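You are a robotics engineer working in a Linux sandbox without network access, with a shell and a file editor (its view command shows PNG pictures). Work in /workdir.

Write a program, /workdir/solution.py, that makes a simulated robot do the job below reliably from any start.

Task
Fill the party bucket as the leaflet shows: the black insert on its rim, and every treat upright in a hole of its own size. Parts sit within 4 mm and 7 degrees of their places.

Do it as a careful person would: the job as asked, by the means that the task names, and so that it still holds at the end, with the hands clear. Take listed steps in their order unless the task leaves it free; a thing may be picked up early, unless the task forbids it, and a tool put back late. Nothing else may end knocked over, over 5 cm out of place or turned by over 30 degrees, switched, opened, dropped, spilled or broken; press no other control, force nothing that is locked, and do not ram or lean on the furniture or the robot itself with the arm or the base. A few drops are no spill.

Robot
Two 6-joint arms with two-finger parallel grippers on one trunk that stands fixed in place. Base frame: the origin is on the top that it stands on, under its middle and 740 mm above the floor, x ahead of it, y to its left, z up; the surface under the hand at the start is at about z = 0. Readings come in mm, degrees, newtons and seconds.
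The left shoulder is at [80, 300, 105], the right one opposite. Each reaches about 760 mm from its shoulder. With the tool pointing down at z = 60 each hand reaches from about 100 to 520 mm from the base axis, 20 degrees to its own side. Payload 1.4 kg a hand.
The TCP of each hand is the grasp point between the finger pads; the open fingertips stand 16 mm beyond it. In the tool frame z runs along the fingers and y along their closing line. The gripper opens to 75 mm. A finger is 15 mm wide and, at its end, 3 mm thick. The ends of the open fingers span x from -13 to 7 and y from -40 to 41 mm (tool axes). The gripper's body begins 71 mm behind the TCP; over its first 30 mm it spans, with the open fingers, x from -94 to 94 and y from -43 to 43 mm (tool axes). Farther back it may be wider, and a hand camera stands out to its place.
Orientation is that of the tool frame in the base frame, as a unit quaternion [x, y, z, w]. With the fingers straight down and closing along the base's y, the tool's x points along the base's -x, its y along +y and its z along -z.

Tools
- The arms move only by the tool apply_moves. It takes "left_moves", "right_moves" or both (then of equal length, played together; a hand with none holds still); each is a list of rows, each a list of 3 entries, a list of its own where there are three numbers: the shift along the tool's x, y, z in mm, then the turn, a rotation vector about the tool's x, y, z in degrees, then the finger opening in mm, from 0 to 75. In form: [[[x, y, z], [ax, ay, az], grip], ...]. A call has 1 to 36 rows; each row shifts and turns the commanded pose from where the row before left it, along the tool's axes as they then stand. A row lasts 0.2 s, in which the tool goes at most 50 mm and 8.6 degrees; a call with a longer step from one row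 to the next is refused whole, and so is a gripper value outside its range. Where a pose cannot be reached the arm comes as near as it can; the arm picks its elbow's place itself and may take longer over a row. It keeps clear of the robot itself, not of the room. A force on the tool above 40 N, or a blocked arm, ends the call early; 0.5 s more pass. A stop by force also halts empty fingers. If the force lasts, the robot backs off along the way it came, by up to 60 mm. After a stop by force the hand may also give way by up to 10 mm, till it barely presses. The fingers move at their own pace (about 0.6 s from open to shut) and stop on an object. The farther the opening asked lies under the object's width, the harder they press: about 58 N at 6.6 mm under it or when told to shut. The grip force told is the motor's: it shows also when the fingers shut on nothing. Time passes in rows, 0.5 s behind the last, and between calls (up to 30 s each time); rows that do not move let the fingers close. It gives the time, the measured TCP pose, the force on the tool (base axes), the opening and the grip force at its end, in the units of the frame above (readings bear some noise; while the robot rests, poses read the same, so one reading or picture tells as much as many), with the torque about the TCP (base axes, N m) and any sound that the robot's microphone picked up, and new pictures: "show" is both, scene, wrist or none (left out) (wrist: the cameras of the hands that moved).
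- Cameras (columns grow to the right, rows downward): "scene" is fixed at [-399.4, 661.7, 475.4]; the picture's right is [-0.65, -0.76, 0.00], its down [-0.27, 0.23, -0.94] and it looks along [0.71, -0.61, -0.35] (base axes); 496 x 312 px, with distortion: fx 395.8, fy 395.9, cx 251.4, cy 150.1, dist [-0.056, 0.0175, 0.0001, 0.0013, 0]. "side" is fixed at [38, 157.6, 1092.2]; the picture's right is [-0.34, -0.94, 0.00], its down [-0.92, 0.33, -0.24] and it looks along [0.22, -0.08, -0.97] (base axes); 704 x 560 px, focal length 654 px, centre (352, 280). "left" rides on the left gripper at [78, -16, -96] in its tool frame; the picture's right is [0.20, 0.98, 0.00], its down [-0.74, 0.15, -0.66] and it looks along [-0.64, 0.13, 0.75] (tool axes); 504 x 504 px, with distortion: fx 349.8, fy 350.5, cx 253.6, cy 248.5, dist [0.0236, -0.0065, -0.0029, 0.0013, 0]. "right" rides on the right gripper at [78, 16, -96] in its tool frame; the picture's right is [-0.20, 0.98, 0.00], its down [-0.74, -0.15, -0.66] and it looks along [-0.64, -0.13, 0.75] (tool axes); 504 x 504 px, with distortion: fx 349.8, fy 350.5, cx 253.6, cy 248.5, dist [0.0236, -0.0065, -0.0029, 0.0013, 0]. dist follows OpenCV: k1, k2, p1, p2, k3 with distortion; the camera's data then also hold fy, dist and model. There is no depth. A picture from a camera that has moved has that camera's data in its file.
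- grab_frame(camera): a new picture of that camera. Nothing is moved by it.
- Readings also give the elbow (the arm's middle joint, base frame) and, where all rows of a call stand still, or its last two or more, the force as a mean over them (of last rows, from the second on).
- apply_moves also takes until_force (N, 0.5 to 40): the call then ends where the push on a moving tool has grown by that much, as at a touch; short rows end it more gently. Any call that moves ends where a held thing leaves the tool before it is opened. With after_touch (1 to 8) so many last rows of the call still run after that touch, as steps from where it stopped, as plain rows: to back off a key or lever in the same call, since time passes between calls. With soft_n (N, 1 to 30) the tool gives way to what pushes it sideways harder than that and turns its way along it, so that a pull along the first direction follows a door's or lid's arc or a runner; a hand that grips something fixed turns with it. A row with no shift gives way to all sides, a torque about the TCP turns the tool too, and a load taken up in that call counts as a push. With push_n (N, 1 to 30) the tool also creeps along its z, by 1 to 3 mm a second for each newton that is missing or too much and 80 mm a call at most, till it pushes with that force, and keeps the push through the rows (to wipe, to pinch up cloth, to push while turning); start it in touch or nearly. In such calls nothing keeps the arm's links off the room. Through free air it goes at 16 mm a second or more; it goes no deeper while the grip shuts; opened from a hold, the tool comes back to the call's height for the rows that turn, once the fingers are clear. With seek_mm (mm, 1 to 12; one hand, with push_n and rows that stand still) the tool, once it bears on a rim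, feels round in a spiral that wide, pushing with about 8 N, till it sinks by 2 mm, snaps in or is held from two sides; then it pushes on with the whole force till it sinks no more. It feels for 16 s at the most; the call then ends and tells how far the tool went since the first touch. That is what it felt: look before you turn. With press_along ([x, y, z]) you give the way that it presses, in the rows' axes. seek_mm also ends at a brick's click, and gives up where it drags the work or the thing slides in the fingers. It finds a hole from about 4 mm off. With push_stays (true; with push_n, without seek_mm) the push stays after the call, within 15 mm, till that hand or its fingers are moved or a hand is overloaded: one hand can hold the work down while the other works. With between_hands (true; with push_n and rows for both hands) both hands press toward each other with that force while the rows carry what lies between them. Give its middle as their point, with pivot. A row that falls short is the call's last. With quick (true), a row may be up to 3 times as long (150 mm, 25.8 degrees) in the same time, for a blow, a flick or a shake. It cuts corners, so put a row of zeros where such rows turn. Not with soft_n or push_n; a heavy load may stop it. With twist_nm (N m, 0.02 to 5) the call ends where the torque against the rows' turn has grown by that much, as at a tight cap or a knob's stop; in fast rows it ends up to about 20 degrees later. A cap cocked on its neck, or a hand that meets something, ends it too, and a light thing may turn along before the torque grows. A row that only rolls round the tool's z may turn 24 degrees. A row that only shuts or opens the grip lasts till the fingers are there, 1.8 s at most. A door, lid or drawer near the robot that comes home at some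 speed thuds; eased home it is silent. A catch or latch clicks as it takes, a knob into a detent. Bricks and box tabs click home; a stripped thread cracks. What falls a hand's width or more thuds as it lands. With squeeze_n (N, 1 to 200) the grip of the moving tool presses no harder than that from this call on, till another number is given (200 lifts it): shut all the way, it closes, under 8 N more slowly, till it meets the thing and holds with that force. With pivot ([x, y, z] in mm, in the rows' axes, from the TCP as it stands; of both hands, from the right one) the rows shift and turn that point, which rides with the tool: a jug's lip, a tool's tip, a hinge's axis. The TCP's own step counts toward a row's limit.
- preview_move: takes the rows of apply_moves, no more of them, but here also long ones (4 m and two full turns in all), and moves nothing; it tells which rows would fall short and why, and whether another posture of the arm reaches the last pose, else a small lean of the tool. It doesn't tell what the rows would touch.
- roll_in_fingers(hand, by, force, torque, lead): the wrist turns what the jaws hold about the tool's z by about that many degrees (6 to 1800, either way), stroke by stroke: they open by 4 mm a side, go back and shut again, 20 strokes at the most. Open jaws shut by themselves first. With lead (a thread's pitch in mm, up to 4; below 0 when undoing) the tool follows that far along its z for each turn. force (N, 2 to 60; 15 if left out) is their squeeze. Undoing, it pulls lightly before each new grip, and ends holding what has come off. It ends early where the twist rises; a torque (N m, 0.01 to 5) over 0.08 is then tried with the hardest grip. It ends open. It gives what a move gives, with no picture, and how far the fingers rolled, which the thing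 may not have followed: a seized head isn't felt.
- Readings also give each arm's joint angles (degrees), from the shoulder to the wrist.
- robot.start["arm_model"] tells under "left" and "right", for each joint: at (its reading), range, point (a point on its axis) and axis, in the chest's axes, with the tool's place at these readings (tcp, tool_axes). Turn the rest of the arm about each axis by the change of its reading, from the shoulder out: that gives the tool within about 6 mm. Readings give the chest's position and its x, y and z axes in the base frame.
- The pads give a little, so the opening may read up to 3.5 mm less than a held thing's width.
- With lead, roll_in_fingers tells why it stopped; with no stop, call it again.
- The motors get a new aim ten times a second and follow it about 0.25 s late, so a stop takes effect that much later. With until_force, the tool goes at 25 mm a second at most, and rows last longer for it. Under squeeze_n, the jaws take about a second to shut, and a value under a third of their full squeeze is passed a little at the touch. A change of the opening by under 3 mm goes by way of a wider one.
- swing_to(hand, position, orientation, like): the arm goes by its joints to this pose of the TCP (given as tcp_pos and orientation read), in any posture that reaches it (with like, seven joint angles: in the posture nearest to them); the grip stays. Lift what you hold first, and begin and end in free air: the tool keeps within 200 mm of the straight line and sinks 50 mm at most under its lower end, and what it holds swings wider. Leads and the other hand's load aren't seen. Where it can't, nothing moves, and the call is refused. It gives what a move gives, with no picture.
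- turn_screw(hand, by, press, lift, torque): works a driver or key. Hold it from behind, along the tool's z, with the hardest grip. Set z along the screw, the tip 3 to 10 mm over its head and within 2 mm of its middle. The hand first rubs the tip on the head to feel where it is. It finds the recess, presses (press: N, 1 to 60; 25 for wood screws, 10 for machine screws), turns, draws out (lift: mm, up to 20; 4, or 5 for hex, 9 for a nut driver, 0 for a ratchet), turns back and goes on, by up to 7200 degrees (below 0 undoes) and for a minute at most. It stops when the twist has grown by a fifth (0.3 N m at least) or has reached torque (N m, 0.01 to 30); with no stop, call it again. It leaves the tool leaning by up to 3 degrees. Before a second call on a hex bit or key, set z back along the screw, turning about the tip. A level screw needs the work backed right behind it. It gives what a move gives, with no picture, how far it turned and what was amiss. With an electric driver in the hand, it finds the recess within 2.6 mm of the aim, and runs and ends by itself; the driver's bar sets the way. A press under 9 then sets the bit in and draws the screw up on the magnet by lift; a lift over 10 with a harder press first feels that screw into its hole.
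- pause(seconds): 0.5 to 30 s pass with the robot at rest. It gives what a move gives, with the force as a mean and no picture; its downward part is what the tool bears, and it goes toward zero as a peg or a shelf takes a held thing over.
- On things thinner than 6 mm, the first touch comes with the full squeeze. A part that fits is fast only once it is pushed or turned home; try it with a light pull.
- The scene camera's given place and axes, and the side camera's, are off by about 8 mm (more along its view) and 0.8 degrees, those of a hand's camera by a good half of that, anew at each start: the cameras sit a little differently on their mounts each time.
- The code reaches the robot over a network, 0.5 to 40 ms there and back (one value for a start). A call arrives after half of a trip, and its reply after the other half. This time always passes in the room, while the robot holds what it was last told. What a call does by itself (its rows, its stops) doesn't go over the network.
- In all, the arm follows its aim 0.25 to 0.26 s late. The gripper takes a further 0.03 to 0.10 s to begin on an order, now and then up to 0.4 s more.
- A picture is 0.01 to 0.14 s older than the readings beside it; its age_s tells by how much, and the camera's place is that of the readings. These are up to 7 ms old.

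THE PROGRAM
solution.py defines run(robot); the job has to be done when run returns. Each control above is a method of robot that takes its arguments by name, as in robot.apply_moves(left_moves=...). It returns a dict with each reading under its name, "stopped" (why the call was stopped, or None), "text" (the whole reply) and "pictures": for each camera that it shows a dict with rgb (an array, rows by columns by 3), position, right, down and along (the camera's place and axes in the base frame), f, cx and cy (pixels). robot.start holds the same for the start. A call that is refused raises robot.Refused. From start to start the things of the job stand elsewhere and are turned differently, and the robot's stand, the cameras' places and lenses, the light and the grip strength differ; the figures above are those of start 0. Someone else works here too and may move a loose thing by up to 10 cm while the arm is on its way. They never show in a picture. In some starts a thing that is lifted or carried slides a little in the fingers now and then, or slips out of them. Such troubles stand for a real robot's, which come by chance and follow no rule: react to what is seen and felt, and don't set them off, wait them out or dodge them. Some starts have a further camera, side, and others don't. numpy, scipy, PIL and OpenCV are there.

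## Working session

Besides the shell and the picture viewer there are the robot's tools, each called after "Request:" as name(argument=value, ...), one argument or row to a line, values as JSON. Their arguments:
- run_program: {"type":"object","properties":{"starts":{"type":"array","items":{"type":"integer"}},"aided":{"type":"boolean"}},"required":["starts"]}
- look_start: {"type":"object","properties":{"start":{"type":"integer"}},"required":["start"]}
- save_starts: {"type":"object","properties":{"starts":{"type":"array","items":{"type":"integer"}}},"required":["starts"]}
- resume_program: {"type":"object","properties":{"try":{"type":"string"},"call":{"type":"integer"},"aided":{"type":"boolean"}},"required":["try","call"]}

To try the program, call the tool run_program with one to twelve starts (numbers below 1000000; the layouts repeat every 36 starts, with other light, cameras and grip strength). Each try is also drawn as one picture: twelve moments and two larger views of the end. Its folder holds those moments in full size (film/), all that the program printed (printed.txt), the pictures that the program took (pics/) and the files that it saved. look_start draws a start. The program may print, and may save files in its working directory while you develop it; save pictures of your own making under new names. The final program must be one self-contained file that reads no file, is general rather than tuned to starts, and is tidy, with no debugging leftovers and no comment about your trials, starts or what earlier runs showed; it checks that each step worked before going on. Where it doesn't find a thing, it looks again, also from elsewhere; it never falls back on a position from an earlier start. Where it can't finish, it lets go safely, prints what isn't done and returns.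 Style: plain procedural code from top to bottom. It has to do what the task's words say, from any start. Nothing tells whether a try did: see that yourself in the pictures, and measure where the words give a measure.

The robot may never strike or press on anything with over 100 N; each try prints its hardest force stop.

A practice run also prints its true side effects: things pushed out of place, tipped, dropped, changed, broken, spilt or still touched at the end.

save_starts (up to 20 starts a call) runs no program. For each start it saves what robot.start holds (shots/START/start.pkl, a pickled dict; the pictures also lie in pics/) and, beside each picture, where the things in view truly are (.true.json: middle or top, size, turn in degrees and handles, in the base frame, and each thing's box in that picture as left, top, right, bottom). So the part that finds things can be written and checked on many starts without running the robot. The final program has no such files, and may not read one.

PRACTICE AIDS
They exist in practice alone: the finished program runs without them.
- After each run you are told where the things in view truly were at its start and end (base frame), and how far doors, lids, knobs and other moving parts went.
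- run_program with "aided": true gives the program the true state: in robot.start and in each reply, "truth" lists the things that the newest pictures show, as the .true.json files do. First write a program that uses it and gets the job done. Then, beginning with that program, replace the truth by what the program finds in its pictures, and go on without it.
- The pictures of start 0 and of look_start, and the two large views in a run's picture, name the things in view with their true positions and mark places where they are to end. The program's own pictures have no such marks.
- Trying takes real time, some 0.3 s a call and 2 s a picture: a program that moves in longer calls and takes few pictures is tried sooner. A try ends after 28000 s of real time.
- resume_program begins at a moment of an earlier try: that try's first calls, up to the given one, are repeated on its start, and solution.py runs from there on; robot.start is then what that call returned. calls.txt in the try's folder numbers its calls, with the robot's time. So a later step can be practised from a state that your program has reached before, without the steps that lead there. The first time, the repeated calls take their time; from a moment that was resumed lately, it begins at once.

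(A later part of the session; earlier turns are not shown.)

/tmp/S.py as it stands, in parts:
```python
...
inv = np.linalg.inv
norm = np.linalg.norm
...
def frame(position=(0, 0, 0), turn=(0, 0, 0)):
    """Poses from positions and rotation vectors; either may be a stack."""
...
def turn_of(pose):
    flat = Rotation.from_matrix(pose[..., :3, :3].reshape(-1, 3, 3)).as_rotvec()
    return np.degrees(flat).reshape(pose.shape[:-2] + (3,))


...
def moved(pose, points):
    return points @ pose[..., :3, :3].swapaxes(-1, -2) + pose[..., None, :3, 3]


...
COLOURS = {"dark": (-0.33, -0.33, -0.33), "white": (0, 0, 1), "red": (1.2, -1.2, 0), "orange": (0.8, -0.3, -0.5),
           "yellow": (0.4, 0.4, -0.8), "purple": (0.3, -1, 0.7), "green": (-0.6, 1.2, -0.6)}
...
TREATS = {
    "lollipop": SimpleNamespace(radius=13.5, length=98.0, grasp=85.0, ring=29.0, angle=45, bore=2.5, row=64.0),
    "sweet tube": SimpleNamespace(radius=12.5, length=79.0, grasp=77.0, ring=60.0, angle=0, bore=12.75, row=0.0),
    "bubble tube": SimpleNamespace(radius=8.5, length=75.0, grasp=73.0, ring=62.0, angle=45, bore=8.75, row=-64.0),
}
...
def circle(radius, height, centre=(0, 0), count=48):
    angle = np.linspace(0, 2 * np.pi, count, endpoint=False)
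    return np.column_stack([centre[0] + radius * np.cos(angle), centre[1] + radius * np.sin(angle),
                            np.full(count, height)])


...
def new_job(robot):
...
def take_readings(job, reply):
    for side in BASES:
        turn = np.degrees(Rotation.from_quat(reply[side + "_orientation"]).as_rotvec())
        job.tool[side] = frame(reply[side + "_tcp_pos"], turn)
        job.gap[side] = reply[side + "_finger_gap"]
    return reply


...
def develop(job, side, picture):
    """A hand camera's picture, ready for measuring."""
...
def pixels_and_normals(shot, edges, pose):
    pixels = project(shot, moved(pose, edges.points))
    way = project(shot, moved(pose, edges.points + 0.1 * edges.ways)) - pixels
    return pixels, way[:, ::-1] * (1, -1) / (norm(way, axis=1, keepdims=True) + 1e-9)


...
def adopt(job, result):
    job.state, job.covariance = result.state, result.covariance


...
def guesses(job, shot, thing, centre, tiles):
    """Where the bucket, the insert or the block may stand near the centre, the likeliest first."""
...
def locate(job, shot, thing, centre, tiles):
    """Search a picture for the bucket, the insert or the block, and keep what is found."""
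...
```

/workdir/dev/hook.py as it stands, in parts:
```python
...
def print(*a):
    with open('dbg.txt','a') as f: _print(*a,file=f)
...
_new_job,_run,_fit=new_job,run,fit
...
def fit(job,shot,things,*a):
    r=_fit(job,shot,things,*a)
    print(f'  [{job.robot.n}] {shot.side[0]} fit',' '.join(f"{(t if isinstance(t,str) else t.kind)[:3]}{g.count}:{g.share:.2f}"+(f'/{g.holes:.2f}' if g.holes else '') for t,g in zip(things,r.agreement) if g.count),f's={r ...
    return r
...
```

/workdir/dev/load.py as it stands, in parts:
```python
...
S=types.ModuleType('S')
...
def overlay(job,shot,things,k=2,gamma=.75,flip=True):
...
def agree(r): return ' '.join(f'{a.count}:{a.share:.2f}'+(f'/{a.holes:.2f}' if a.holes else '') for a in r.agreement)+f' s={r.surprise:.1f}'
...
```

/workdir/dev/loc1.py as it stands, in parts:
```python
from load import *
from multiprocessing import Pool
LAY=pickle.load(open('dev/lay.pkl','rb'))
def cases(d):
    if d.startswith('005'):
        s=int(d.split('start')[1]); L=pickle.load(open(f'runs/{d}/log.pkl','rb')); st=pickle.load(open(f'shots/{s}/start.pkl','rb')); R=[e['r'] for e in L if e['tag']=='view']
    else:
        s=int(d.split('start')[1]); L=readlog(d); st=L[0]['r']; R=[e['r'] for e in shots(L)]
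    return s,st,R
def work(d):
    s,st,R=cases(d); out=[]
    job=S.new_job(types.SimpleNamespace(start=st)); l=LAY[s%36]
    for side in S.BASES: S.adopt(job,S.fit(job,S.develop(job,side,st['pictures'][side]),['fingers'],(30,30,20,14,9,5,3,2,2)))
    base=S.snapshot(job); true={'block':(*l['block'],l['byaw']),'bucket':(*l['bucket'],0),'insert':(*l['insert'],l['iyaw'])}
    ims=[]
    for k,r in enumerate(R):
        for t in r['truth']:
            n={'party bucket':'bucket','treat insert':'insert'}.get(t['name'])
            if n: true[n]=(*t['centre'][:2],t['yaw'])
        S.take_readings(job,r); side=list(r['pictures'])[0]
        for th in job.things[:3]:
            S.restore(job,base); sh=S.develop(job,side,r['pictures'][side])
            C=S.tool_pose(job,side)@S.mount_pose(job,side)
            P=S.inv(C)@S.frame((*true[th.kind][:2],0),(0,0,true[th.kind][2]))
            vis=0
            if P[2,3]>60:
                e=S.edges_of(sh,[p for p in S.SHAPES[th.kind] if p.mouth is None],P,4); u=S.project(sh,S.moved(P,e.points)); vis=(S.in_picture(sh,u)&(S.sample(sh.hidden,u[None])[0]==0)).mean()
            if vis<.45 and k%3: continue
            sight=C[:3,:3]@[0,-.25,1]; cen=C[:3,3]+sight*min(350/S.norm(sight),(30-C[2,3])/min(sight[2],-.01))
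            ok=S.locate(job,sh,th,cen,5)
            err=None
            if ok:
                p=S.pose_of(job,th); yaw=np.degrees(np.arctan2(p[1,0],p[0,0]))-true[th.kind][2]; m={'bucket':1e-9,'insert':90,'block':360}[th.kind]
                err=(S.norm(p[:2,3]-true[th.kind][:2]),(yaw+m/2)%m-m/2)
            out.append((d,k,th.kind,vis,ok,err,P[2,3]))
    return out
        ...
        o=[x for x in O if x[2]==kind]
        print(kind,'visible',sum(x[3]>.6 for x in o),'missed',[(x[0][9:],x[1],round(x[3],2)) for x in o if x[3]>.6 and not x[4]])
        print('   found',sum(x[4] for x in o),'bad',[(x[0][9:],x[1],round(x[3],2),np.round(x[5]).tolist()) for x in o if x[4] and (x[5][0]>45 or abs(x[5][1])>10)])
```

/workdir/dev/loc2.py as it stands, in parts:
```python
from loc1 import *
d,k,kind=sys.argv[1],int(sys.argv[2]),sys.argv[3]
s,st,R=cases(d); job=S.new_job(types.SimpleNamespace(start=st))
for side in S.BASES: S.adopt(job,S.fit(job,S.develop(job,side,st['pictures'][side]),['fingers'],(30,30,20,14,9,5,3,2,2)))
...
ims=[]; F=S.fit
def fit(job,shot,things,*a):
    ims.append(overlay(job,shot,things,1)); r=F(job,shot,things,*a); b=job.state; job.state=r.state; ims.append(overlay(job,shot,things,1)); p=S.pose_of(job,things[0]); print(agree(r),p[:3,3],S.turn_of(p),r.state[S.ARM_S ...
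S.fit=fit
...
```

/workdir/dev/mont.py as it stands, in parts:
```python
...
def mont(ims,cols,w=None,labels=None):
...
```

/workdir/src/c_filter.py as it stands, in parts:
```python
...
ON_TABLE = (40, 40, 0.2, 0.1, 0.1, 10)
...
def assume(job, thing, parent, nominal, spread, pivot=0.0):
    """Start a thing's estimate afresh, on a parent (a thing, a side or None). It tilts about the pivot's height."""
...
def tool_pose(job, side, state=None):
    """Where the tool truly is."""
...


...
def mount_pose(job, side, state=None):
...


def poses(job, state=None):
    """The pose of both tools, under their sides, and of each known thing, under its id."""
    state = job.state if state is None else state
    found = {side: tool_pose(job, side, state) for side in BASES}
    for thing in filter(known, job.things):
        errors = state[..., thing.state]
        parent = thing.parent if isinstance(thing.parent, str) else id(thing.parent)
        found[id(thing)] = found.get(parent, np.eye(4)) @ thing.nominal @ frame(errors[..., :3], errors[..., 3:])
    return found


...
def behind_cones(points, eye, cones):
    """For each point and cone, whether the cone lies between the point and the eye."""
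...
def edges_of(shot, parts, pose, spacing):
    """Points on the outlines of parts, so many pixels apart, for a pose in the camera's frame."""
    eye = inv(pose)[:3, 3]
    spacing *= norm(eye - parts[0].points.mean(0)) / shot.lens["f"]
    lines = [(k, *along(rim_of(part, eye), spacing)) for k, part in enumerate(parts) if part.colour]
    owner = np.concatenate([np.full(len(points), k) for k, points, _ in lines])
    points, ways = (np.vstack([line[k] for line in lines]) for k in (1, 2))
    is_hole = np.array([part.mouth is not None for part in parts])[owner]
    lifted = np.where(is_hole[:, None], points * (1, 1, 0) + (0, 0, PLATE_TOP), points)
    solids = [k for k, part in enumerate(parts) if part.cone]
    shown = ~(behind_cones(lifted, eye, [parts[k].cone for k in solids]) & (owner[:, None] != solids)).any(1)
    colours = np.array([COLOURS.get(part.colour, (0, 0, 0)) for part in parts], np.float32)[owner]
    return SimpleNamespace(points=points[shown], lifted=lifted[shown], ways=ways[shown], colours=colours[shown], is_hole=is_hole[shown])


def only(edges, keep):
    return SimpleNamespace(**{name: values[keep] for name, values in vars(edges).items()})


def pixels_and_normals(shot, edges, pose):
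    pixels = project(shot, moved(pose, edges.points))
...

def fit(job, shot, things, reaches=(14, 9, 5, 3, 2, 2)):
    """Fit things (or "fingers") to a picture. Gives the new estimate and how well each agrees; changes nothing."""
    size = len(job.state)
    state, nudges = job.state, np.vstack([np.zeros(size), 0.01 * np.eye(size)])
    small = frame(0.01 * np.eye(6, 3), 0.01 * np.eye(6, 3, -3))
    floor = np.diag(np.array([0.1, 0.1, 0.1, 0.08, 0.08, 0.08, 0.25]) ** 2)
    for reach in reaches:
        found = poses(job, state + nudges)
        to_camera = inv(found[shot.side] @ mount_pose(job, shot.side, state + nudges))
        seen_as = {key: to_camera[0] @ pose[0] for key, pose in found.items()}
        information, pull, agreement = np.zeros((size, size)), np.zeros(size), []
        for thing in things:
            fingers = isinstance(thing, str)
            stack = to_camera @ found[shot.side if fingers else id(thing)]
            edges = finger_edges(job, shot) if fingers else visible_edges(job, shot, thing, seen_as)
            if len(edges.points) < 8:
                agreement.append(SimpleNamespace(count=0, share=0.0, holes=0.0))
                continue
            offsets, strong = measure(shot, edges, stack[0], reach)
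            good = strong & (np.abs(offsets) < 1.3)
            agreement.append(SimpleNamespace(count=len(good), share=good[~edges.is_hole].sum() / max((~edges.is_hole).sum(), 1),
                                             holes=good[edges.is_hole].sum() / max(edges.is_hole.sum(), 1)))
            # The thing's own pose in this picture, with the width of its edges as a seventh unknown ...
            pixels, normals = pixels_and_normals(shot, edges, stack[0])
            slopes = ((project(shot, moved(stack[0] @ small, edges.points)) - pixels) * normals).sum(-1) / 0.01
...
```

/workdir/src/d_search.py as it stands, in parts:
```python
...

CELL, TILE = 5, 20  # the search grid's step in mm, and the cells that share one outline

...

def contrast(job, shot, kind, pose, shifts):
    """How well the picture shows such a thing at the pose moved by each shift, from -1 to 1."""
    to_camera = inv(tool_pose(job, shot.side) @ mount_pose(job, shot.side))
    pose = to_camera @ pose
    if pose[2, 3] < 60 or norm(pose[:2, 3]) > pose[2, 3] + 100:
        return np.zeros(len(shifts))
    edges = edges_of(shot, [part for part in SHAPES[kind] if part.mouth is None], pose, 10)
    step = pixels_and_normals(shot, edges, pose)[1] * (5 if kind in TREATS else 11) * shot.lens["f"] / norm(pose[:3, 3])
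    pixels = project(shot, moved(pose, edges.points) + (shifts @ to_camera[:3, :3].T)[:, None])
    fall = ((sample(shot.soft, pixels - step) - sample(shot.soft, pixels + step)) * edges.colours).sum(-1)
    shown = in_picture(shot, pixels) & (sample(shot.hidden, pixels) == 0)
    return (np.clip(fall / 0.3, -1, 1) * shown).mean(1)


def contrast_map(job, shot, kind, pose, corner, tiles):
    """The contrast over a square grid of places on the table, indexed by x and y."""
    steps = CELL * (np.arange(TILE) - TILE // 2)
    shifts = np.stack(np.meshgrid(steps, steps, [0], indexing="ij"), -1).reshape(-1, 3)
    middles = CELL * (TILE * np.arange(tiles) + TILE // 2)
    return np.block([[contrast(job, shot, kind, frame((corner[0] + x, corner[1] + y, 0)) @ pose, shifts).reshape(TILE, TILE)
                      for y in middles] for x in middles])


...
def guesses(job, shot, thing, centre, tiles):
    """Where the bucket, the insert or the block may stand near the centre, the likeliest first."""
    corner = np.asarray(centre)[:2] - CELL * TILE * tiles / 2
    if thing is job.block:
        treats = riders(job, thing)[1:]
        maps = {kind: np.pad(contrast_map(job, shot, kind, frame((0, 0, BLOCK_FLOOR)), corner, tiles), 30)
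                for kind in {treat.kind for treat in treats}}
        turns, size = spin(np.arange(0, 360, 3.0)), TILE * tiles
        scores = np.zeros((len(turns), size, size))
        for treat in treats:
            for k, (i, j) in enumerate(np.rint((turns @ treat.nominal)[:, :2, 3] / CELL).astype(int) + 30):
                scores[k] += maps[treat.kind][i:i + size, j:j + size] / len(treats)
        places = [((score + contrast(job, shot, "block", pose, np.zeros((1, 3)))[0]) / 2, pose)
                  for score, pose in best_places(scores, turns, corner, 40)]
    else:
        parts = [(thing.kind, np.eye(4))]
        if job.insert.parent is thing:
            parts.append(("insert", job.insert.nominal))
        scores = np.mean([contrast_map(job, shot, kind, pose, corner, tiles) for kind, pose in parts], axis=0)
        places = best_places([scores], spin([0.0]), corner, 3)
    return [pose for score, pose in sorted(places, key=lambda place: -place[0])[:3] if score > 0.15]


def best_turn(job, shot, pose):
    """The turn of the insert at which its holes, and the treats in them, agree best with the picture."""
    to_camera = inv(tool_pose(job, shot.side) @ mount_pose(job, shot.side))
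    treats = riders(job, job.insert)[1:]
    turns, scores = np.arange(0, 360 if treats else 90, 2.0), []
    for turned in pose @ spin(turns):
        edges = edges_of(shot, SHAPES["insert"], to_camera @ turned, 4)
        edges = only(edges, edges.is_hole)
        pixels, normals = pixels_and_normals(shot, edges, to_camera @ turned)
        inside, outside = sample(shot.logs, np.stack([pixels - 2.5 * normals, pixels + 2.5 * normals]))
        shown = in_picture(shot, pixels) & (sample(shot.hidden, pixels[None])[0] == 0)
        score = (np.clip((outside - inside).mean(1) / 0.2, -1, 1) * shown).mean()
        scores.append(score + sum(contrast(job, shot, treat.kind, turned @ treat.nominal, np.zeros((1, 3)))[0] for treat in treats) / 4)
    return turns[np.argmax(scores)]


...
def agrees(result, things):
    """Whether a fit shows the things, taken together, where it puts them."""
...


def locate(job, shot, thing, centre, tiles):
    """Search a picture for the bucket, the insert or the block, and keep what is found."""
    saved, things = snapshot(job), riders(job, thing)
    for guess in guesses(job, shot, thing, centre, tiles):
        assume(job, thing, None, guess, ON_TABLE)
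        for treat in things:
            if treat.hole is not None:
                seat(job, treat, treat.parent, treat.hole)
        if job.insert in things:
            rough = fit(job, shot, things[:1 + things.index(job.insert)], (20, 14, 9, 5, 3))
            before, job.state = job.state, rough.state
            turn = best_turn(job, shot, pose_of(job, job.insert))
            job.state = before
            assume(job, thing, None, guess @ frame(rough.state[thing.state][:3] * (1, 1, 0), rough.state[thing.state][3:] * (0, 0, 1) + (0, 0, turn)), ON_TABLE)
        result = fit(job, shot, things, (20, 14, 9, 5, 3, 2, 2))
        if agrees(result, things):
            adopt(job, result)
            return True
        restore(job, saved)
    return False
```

View /tmp/v.png

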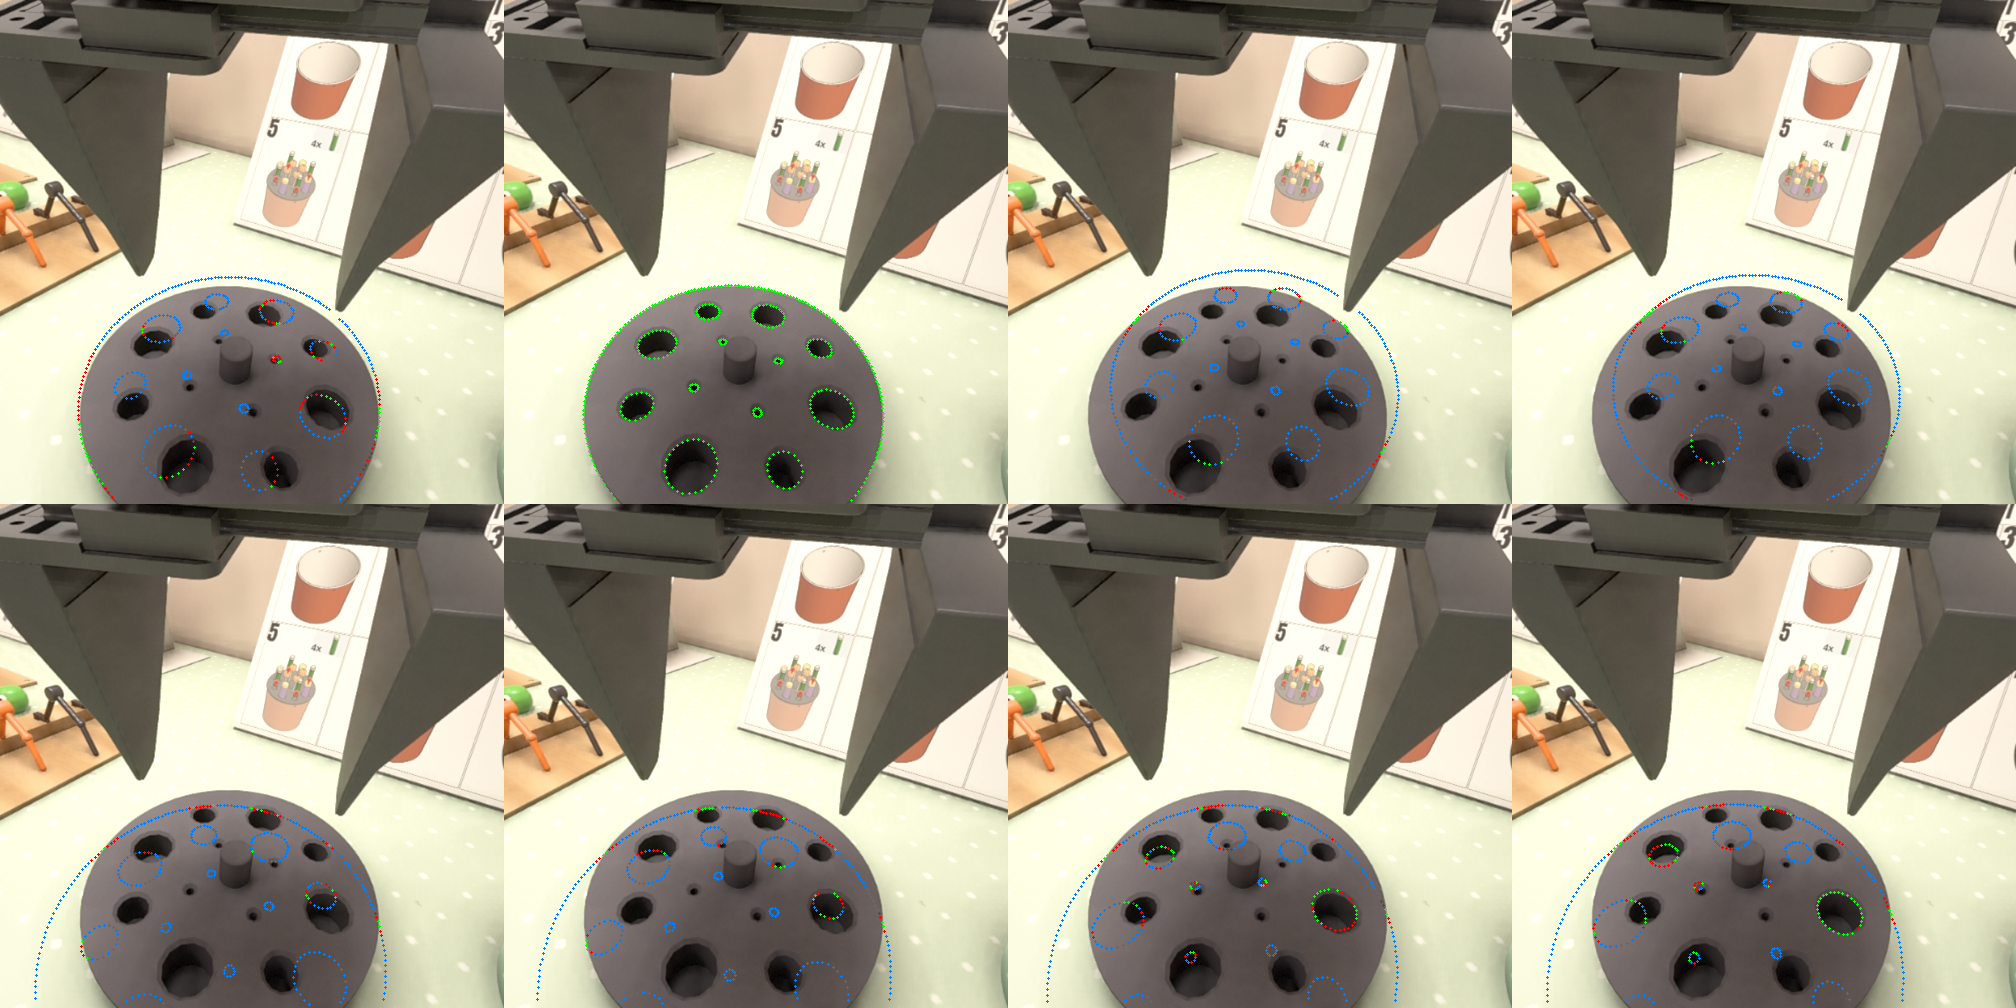

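```bash
cd /workdir; python3 - <<'EOF'
s=open('src/c_filter.py').read()
s=s.replace('''def fit(job, shot, things, reaches=(14, 9, 5, 3, 2, 2)):
    """Fit things (or "fingers") to a picture. Gives the new estimate and how well each agrees; changes nothing."""
    size = len(job.state)
    state, nudges = job.state, np.vstack([np.zeros(size), 0.01 * np.eye(size)])
''','''def fit(job, shot, things, reaches=(14, 9, 5, 3, 2, 2), start=None, holes=True):
    """Fit things (or "fingers") to a picture. Gives the new estimate and how well each agrees; changes nothing."""
    size = len(job.state)
    state, nudges = job.state if start is None else start, np.vstack([np.zeros(size), 0.01 * np.eye(size)])
''')
s=s.replace('''            if len(edges.points) < 8:
                agreement''','''            edges = only(edges, holes | ~edges.is_hole)
            if len(edges.points) < 8:
                agreement''')
open('src/c_filter.py','w').write(s)
s=open('src/d_search.py').read()
a=s.index('        if job.insert in things:'); b=s.index('        if agrees(result, things):')
s=s[:a]+'''        start = fit(job, shot, [each for each in things if each.kind not in TREATS or thing is job.block], FAR, holes=False).state
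        if job.insert in things:
            place = poses(job, start)[id(thing)]
            turn = best_turn(job, shot, start)
            assume(job, thing, None, frame(place[:3, 3] * (1, 1, 0), turn_of(place) * (0, 0, 1) + (0, 0, turn)), ON_TABLE)
            start[thing.state] = 0
        result = fit(job, shot, things, start=start)
'''+s[b:]
s=s.replace('''def best_turn(job, shot, pose):
    """The turn of the insert at which its holes, and the treats in them, agree best with the picture."""
    to_camera = inv(tool_pose(job, shot.side) @ mount_pose(job, shot.side))
''','''def best_turn(job, shot, state):
    """The turn of the insert at which its holes, and the treats in them, agree best with the picture."""
    to_camera, pose = inv(camera_pose(job, shot.side, state)), poses(job, state)[id(job.insert)]
''')
s=s.replace('''contrast(job, shot, treat.kind, turned @ treat.nominal, np.zeros((1, 3)))[0] for treat''','''contrast(shot, to_camera, treat.kind, turned @ treat.nominal)[0] for treat''')
s=s.replace('''def contrast(job, shot, kind, pose, shifts):''','''def contrast(shot, to_camera, kind, pose, shifts=np.zeros((1, 3))):''')
s=s.replace('''    to_camera = inv(tool_pose(job, shot.side) @ mount_pose(job, shot.side))
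    pose = to_camera @ pose
''','''    pose = to_camera @ pose
''')
s=s.replace('def contrast_map(job, shot, kind, pose, corner, tiles):','def contrast_map(shot, to_camera, kind, pose, corner, tiles):')
s=s.replace('[[contrast(job, shot, kind, frame((corner','[[contrast(shot, to_camera, kind, frame((corner')
s=s.replace('contrast_map(job, shot, kind','contrast_map(shot, to_camera, kind')
s=s.replace('contrast(job, shot, "block", pose, np.zeros((1, 3)))','contrast(shot, to_camera, "block", pose)')
s=s.replace('''    corner = np.asarray(centre)[:2] - CELL * TILE * tiles / 2
''','''    to_camera, corner = inv(camera_pose(job, shot.side)), np.asarray(centre)[:2] - CELL * TILE * tiles / 2
''')
s=s.replace('''CELL, TILE = 5, 20''','''FAR = (30, 30, 20, 14, 9, 5, 3)  # how far from its guess, in pixels, an edge is looked for in each round
CELL, TILE = 5, 20''')
open('src/d_search.py','w').write(s)
s=open('src/c_filter.py').read()
s=s.replace('''def poses(job, state=None):''','''def camera_pose(job, side, state=None):
    return tool_pose(job, side, state) @ mount_pose(job, side, state)


def poses(job, state=None):''')
open('src/c_filter.py','w').write(s)
s=open('dev/loc2.py').read().replace('def fit(job,shot,things,*a):','def fit(job,shot,things,*a,**k):').replace('F(job,shot,things,*a)','F(job,shot,things,*a,**k)'); open('dev/loc2.py','w').write(s)
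s=open('dev/hook.py').read().replace('def fit(job,shot,things,*a):','def fit(job,shot,things,*a,**k):').replace('_fit(job,shot,things,*a)','_fit(job,shot,things,*a,**k)'); open('dev/hook.py','w').write(s)
s=open('dev/loc1.py').read().replace('round(x[3],2)','round(float(x[3]),2)'); open('dev/loc1.py','w').write(s)
EOF
export OMP_NUM_THREADS=1 OPENBLAS_NUM_THREADS=1; time python3 dev/loc1.py
```

```text
bucket visible 25 missed [('17', 4, 0.68), ('5', 8, 0.79)]
   found 38 bad []
insert visible 94 missed [('0', 5, 0.79), ('25', 5, 0.75), ('5', 0, 1.0), ('5', 5, 0.64), ('33', 2, 0.76), ('10', 5, 0.72), ('1', 1, 0.82), ('1', 4, 0.9), ('1', 20, 0.92), ('2', 6, 0.88), ('2', 24, 0.62), ('2', 32, 0.69), ('4', 3, 0.69), ('4', 5, 0.92), ('4', 9, 0.9), ('4', 23, 0.64), ('4', 31, 0.89), ('6', 0, 0.78), ('6', 5, 0.9), ('6', 29, 1.0)]
   found 91 bad []
block visible 65 missed [('17', 2, 0.8), ('17', 9, 0.71), ('17', 10, 0.75), ('4', 9, 0.64)]
   found 95 bad []
real	3m33.030s
user	6m10.831s
sys	0m29.160s
```

```bash
cd /workdir; export OMP_NUM_THREADS=1 OPENBLAS_NUM_THREADS=1; cat > dev/loc3.py <<'EOF'
from loc1 import *
ims=[]
F=S.fit
for a in sys.argv[1:]:
    d,k,kind=a.split(':'); k=int(k)
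    s,st,R=cases(d); job=S.new_job(types.SimpleNamespace(start=st)); S.fit=F
    for side in S.BASES: S.adopt(job,S.fit(job,S.develop(job,side,st['pictures'][side]),['fingers'],(30,30,20,14,9,5,3,2,2)))
    r=R[k]; S.take_readings(job,r); side=list(r['pictures'])[0]; sh=S.develop(job,side,r['pictures'][side]); th=getattr(job,kind)
    C=S.camera_pose(job,side); sight=C[:3,:3]@[0,-.25,1]; cen=C[:3,3]+sight*min(350/S.norm(sight),(30-C[2,3])/min(sight[2],-.01))
    got=[]; txt=[]
    def fit(job,shot,things,*a,**k):
        r=F(job,shot,things,*a,**k); b=job.state; job.state=r.state; got.append(overlay(job,shot,things,1)); job.state=b; txt.append(agree(r)[:30]); return r
    S.fit=fit
    ok=S.locate(job,sh,th,cen,5); print(a,ok,txt)
    ims.append(got[1] if got else overlay(job,sh,[],1))
cv2.imwrite('/tmp/v.png',mont(ims,5,400,range(len(ims))))
EOF
python3 dev/loc3.py 009_start0:5:insert 010_start25:5:insert 010_start5:0:insert 010_start33:2:insert 005_start1:1:insert 005_start1:4:insert 005_start1:20:insert 005_start2:6:insert 005_start4:5:insert 005_start4:9:insert 005_start6:29:insert 005_start6:0:insert 010_start17:4:bucket 010_start5:8:bucket 010_start17:2:block
```

```text
009_start0:5:insert False ['173:0.15 s=0.7', '348:0.16/0.16 s=0.7', '161:0.20 s=2.1', '317:0.23/0.20 s=1.9', '157:0.14 s=0.8', '345:0.15/0.23 s=0.4']
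010_start25:5:insert False ['174:0.16 s=1.2', '338:0.16/0.22 s=0.8', '165:0.19 s=1.4', '332:0.25/0.20 s=1.0', '178:0.14 s=0.6', '355:0.13/0.21 s=0.7']
010_start5:0:insert False ['175:0.70 s=1.1', '344:0.71/0.39 s=0.8', '175:0.58 s=2.0', '338:0.73/0.13 s=2.0', '117:0.27 s=1.4', '248:0.33/0.28 s=1.6']
010_start33:2:insert False ['84:0.21 s=0.4', '172:0.27/0.19 s=0.6', '61:0.26 s=0.7', '101:0.28/0.17 s=0.1', '86:0.35 s=0.8', '190:0.31/0.07 s=0.6']
005_start1:1:insert False ['178:0.74 s=1.1', '386:0.70/0.34 s=0.9', '189:0.11 s=1.4', '363:0.15/0.18 s=1.3', '157:0.10 s=0.7', '392:0.11/0.17 s=0.5']
005_start1:4:insert False ['225:0.59 s=0.9', '454:0.62/0.26 s=0.4', '240:0.18 s=0.9', '492:0.20/0.15 s=0.6', '143:0.06 s=0.5', '408:0.13/0.14 s=0.2']
005_start1:20:insert False ['259:0.54 s=0.7', '511:0.54/0.28 s=0.3', '245:0.45 s=1.1', '530:0.52/0.13 s=0.9', '242:0.36 s=1.3', '475:0.31/0.15 s=1.4']
005_start2:6:insert False ['212:0.46 s=2.4', '422:0.49/0.29 s=1.9', '233:0.36 s=0.6', '458:0.33/0.11 s=0.7', '98:0.24 s=1.0', '149:0.27/0.08 s=1.1']
005_start4:5:insert True ['235:0.41 s=1.8', '473:0.55/0.45 s=1.4']
005_start4:9:insert False ['210:0.28 s=1.9', '436:0.29/0.43 s=1.3', '220:0.44 s=1.1', '452:0.37/0.11 s=0.7', '234:0.15 s=1.1', '469:0.18/0.13 s=0.9']
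005_start6:29:insert False ['130:0.29 s=1.4', '279:0.31/0.26 s=1.4', '119:0.36 s=0.9', '264:0.37/0.24 s=1.0', '112:0.21 s=0.9', '187:0.18/0.33 s=0.7']
005_start6:0:insert False ['213:0.53 s=1.9', '444:0.59/0.25 s=1.8', '229:0.31 s=2.2', '450:0.29/0.16 s=2.1', '217:0.22 s=2.6', '436:0.28/0.15 s=2.8']
010_start17:4:bucket False ['179:0.20 s=1.1', '180:0.21 s=1.2', '170:0.18 s=1.0', '168:0.19 s=1.1', '203:0.59 s=0.8', '201:0.54 s=0.8']
010_start5:8:bucket False ['215:0.41 s=0.3', '214:0.45 s=0.3', '228:0.13 s=0.8', '224:0.16 s=0.9', '217:0.21 s=0.9', '216:0.23 s=1.0']
010_start17:2:block False ['149:0.07 44:0.00 48:0.06 50:0.', '148:0.08 44:0.00 47:0.06 50:0.', '136:0.07 39:0.00 37:0.00 34:0.', '135:0.08 38:0.00 38:0.05 34:0.', '148:0.07 51:0.12 49:0.20 50:0.', '148:0.07 50:0.14 51:0.22 50:0.']
```

View /tmp/v.png

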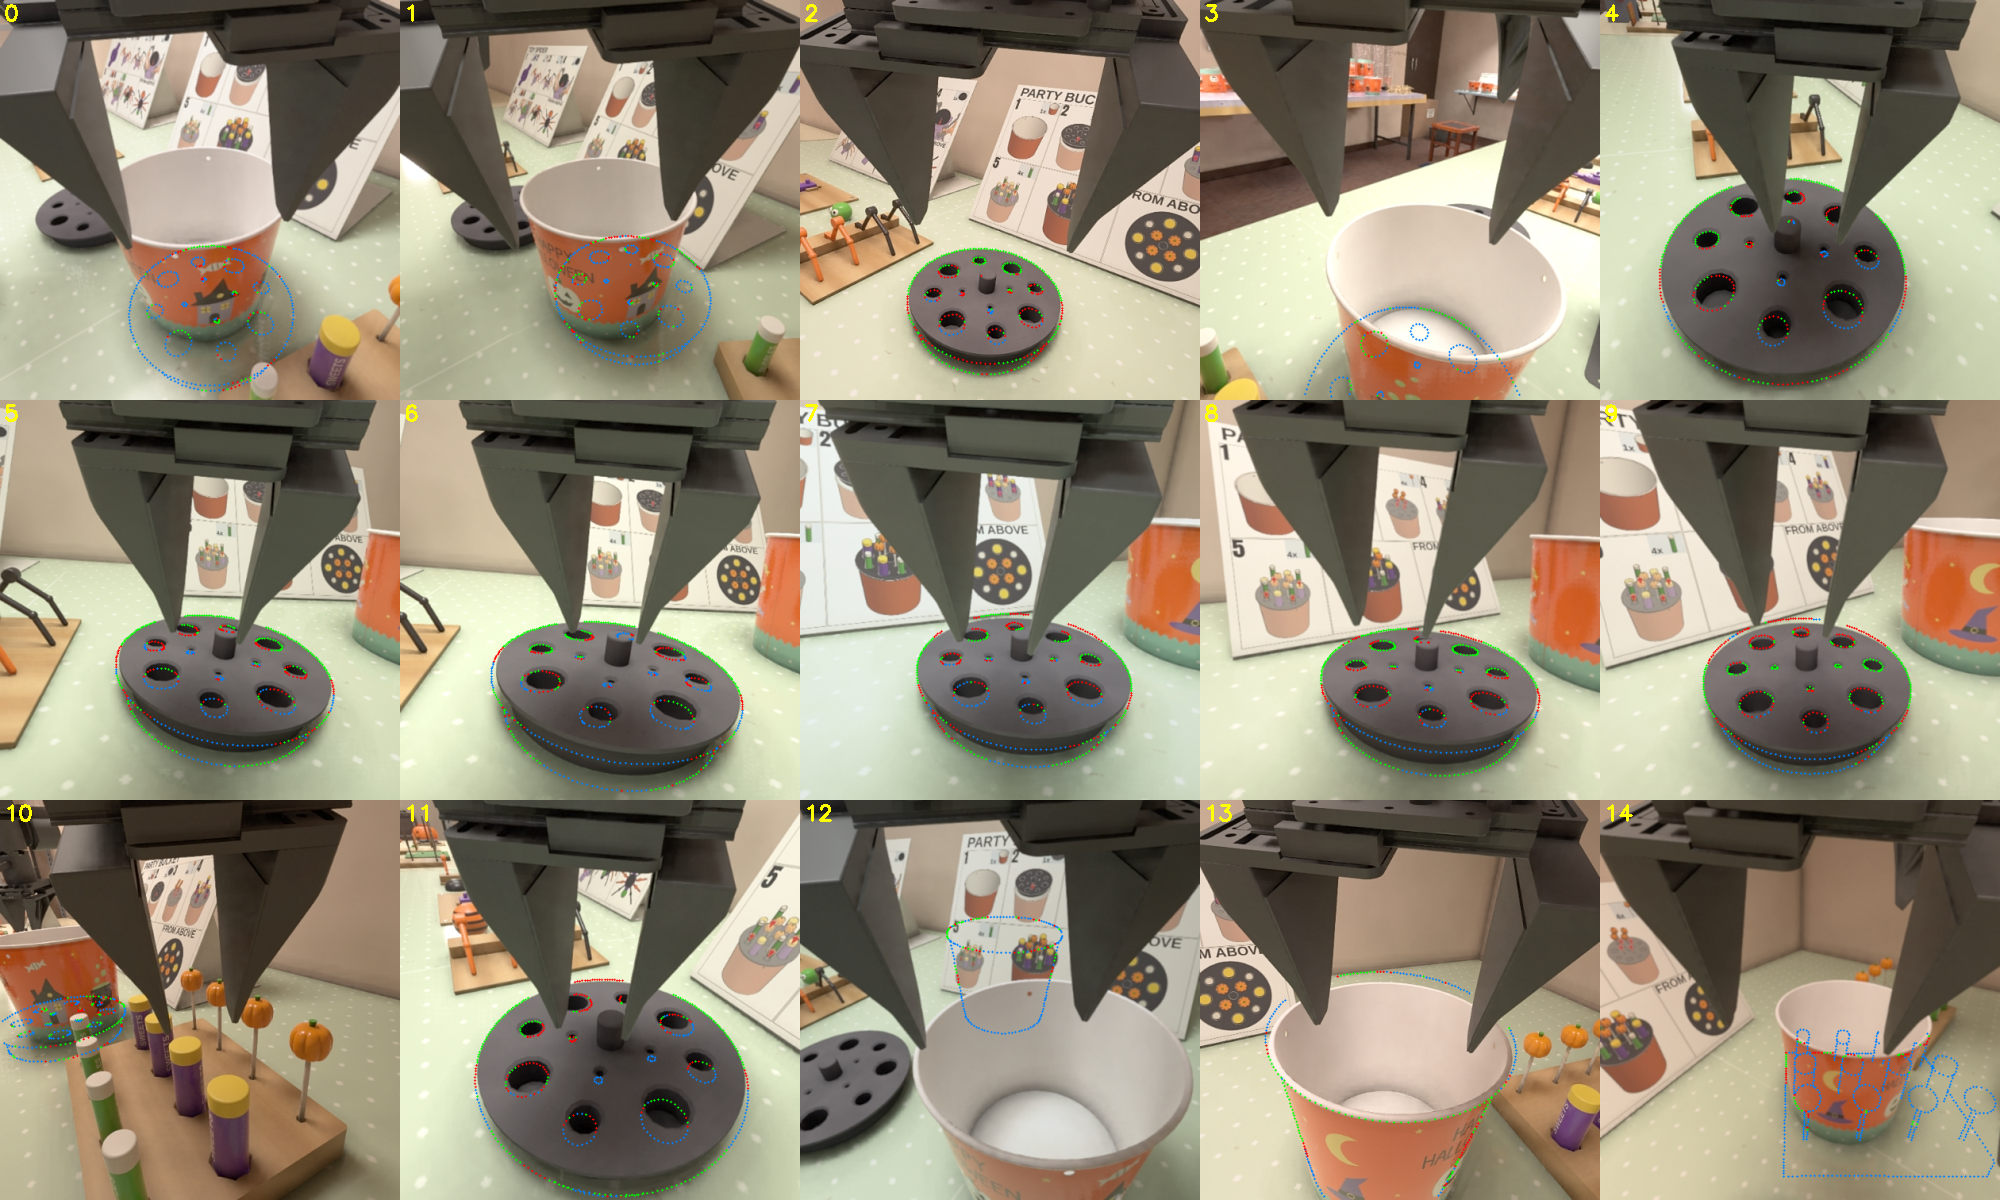

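```bash
cd /workdir; python3 - <<'EOF'
s=open('src/c_filter.py').read()
old=s[s.index('    solids = [k for k, part in enumerate(parts) if part.cone]'):s.index('def only(edges, keep):')]
new='''    solids = [k for k, part in enumerate(parts) if part.cone]
    cones = [parts[k].cone for k in solids]
    keys = np.array([COLOURS.get(part.colour, (0, 0, 0)) for part in parts], np.float32)
    colours = keys[owner]
    alike = (colours[:, None] == keys[solids]).all(-1) & ~is_hole[:, None]
    lost = behind_cones(lifted, eye, cones) | alike & behind_cones(3 * points - 2 * eye, eye, cones)
    shown = ~(lost & (owner[:, None] != solids)).any(1)
    return SimpleNamespace(points=points[shown], lifted=lifted[shown], ways=ways[shown], colours=colours[shown], is_hole=is_hole[shown])


'''
s=s.replace(old,new); open('src/c_filter.py','w').write(s)
s=open('dev/loc1.py').read()
s=s.replace("if vis<.45 and k%3: continue","""if th.kind!='bucket' and vis>0:
                B=S.frame((*true['bucket'][:2],0)); hid=S.behind_cones(S.moved(S.inv(B)@C@P,e.points),(S.inv(B)@C)[:3,3],[(0,0,70,0,87,144)])[:,0]; vis*=1-hid.mean()
            if P[2,3]>520: vis=min(vis,.5)
            if vis<.6 and k%5: continue""")
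s=s.replace("def work(d):","def work(d):\n    if os.environ.get('FAR'): S.FAR=eval(os.environ['FAR'])").replace("from multi","import os\nfrom multi")
open('dev/loc1.py','w').write(s)
EOF
export OMP_NUM_THREADS=1 OPENBLAS_NUM_THREADS=1; time python3 dev/loc1.py;  FAR="(20,20,14,9,5,3)" python3 dev/loc1.py; FAR="(14,14,9,9,5,3)" python3 dev/loc1.py
```

```text
bucket visible 25 missed [('17', 4, 0.68), ('5', 8, 0.79)]
   found 28 bad [('1', 20, 0.39, [67.0, -0.0])]
insert visible 88 missed [('1', 1, 0.81), ('4', 3, 0.79), ('4', 9, 0.88), ('4', 18, 0.9), ('6', 0, 0.78)]
   found 87 bad []
block visible 57 missed []
   found 65 bad []
bucket visible 25 missed [('0', 5, 0.78), ('17', 4, 0.68), ('5', 8, 0.79)]
   found 27 bad [('1', 20, 0.39, [68.0, 0.0])]
insert visible 88 missed [('5', 0, 1.0), ('1', 1, 0.81), ('2', 12, 0.61), ('4', 3, 0.79), ('4', 4, 0.71), ('4', 8, 0.8), ('4', 18, 0.9), ('4', 19, 0.62), ('6', 0, 0.78), ('6', 5, 0.88)]
   found 82 bad []
block visible 57 missed []
   found 65 bad []
bucket visible 25 missed [('0', 5, 0.78), ('17', 4, 0.68), ('5', 8, 0.79)]
   found 26 bad [('1', 20, 0.39, [63.0, 0.0])]
insert visible 88 missed [('5', 0, 1.0), ('1', 1, 0.81), ('1', 7, 0.87), ('1', 20, 0.91), ('2', 6, 0.86), ('2', 12, 0.61), ('4', 3, 0.79), ('4', 4, 0.71), ('4', 8, 0.8), ('4', 9, 0.88), ('4', 18, 0.9), ('4', 19, 0.62), ('6', 0, 0.78), ('6', 5, 0.88), ('6', 9, 0.86), ('6', 17, 0.89)]
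   found 76 bad []
block visible 57 missed []
   found 65 bad []
real	2m28.558s
user	4m8.525s
sys	0m22.892s
```

```bash
cd /workdir; export OMP_NUM_THREADS=1 OPENBLAS_NUM_THREADS=1; python3 dev/loc3.py 005_start1:1:insert 005_start4:3:insert 005_start4:9:insert 005_start4:18:insert 005_start6:0:insert 005_start1:20:bucket; python3 - <<'EOF'
import cv2
a=cv2.imread('/tmp/v.png'); import numpy as np
t=[a[:400,k*400:k*400+400] for k in range(5)]+[a[400:800,:400]]
cv2.imwrite('/tmp/v.png',cv2.resize(np.vstack([np.hstack(t[:3]),np.hstack(t[3:])]),None,fx=1.4,fy=1.4))
EOF
```

```text
005_start1:1:insert False ['178:0.74 s=1.1', '386:0.70/0.34 s=0.9', '157:0.10 s=0.7', '392:0.11/0.17 s=0.5', '71:0.28 s=0.9', '93:0.43/0.42 s=1.2']
005_start4:3:insert False ['149:0.36 s=1.2', '402:0.35/0.39 s=1.1', '67:0.28 s=1.3', '165:0.32/0.31 s=0.9', '91:0.51 s=1.2', '161:0.49/0.36 s=0.7']
005_start4:9:insert False ['182:0.54 s=1.5', '410:0.54/0.34 s=1.3', '195:0.52 s=1.3', '428:0.47/0.11 s=0.9', '118:0.30 s=0.5', '238:0.40/0.14 s=0.9']
005_start4:18:insert False ['184:0.57 s=1.0', '404:0.51/0.30 s=0.8', '162:0.39 s=1.6', '394:0.58/0.15 s=1.5', '94:0.41 s=2.0', '241:0.49/0.25 s=1.4']
005_start6:0:insert False ['205:0.43 s=1.2', '443:0.47/0.19 s=1.1', '185:0.37 s=2.3', '396:0.39/0.12 s=2.2', '183:0.21 s=2.7', '392:0.41/0.17 s=3.7']
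005_start1:20:bucket True ['81:0.89 s=1.7', '79:0.92 s=1.8', '169:0.38 s=2.2', '170:0.37 s=2.2', '88:0.62 s=1.0', '87:0.69 s=1.0']
```

View /tmp/v.png

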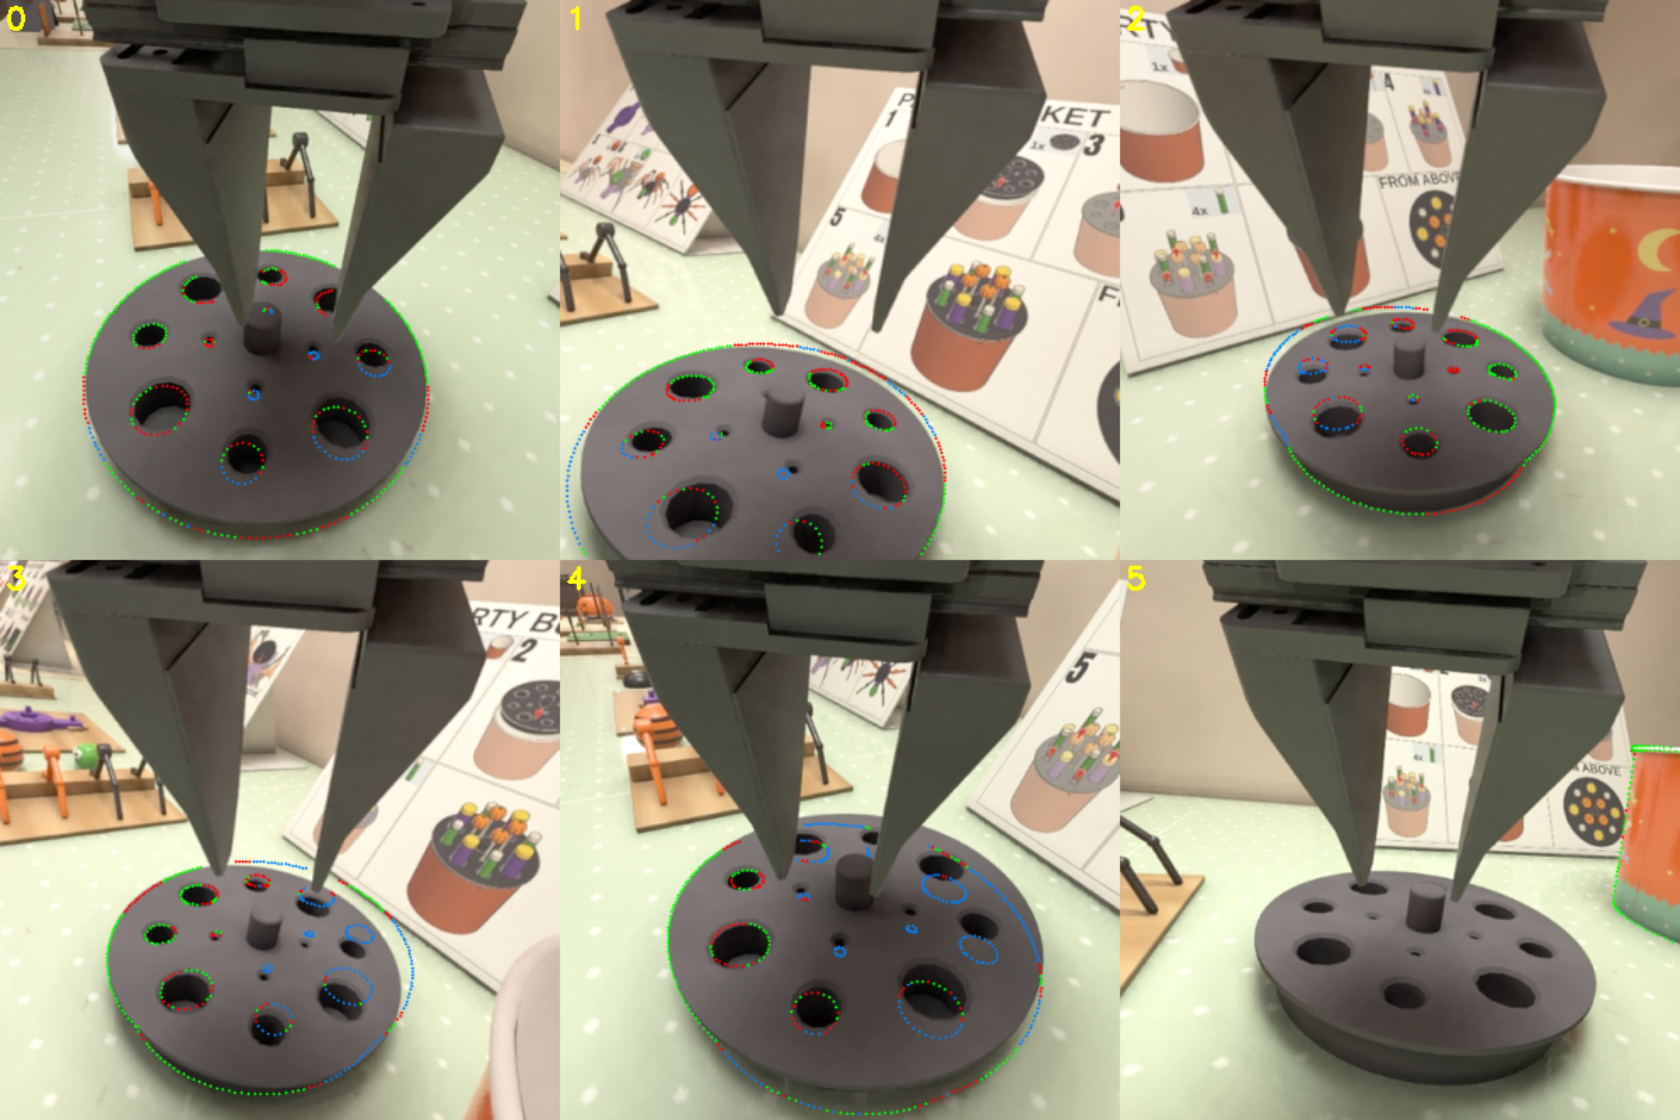

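```bash
cd /workdir; export OMP_NUM_THREADS=1 OPENBLAS_NUM_THREADS=1; cat > dev/loc4.py <<'EOF'
from loc1 import *
ims=[]
for a in sys.argv[1:]:
    d,k,kind=a.split(':'); k=int(k)
    s,st,R=cases(d); job=S.new_job(types.SimpleNamespace(start=st))
    for side in S.BASES: S.adopt(job,S.fit(job,S.develop(job,side,st['pictures'][side]),['fingers'],(30,30,20,14,9,5,3,2,2)))
    r=R[k]; S.take_readings(job,r); side=list(r['pictures'])[0]; sh=S.develop(job,side,r['pictures'][side]); th=getattr(job,kind)
    C=S.camera_pose(job,side); sight=C[:3,:3]@[0,-.25,1]; cen=C[:3,3]+sight*min(350/S.norm(sight),(30-C[2,3])/min(sight[2],-.01))
    g=S.guesses(job,sh,th,cen,5)[0]; S.assume(job,th,None,g,S.ON_TABLE); M=S.measure
    def measure(shot,e,P,reach):
        o,stg=M(shot,e,P,reach); u,n=S.pixels_and_normals(shot,e,P); im=cv2.cvtColor(shot.lens['rgb'],cv2.COLOR_RGB2BGR).copy()
        for p,q,b in zip(u,u+n*o[:,None],stg): cv2.line(im,tuple(np.rint(p).astype(int).tolist()),tuple(np.rint(q).astype(int).tolist()),(0,0,255) if b else (255,0,0),1); cv2.circle(im,tuple(np.rint(p).astype(int).tolist()),1,(0,255,0),-1)
        ims.append(im[:330][::-1,::-1]); return o,stg
    S.measure=measure; S.fit(job,sh,[th],(30,30,20,14),holes=False); S.measure=M
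cv2.imwrite('/tmp/v.png',mont(ims,4))
EOF
python3 dev/loc4.py 005_start4:3:insert 005_start4:18:insert 005_start6:0:insert
```

```text
(no output)
```

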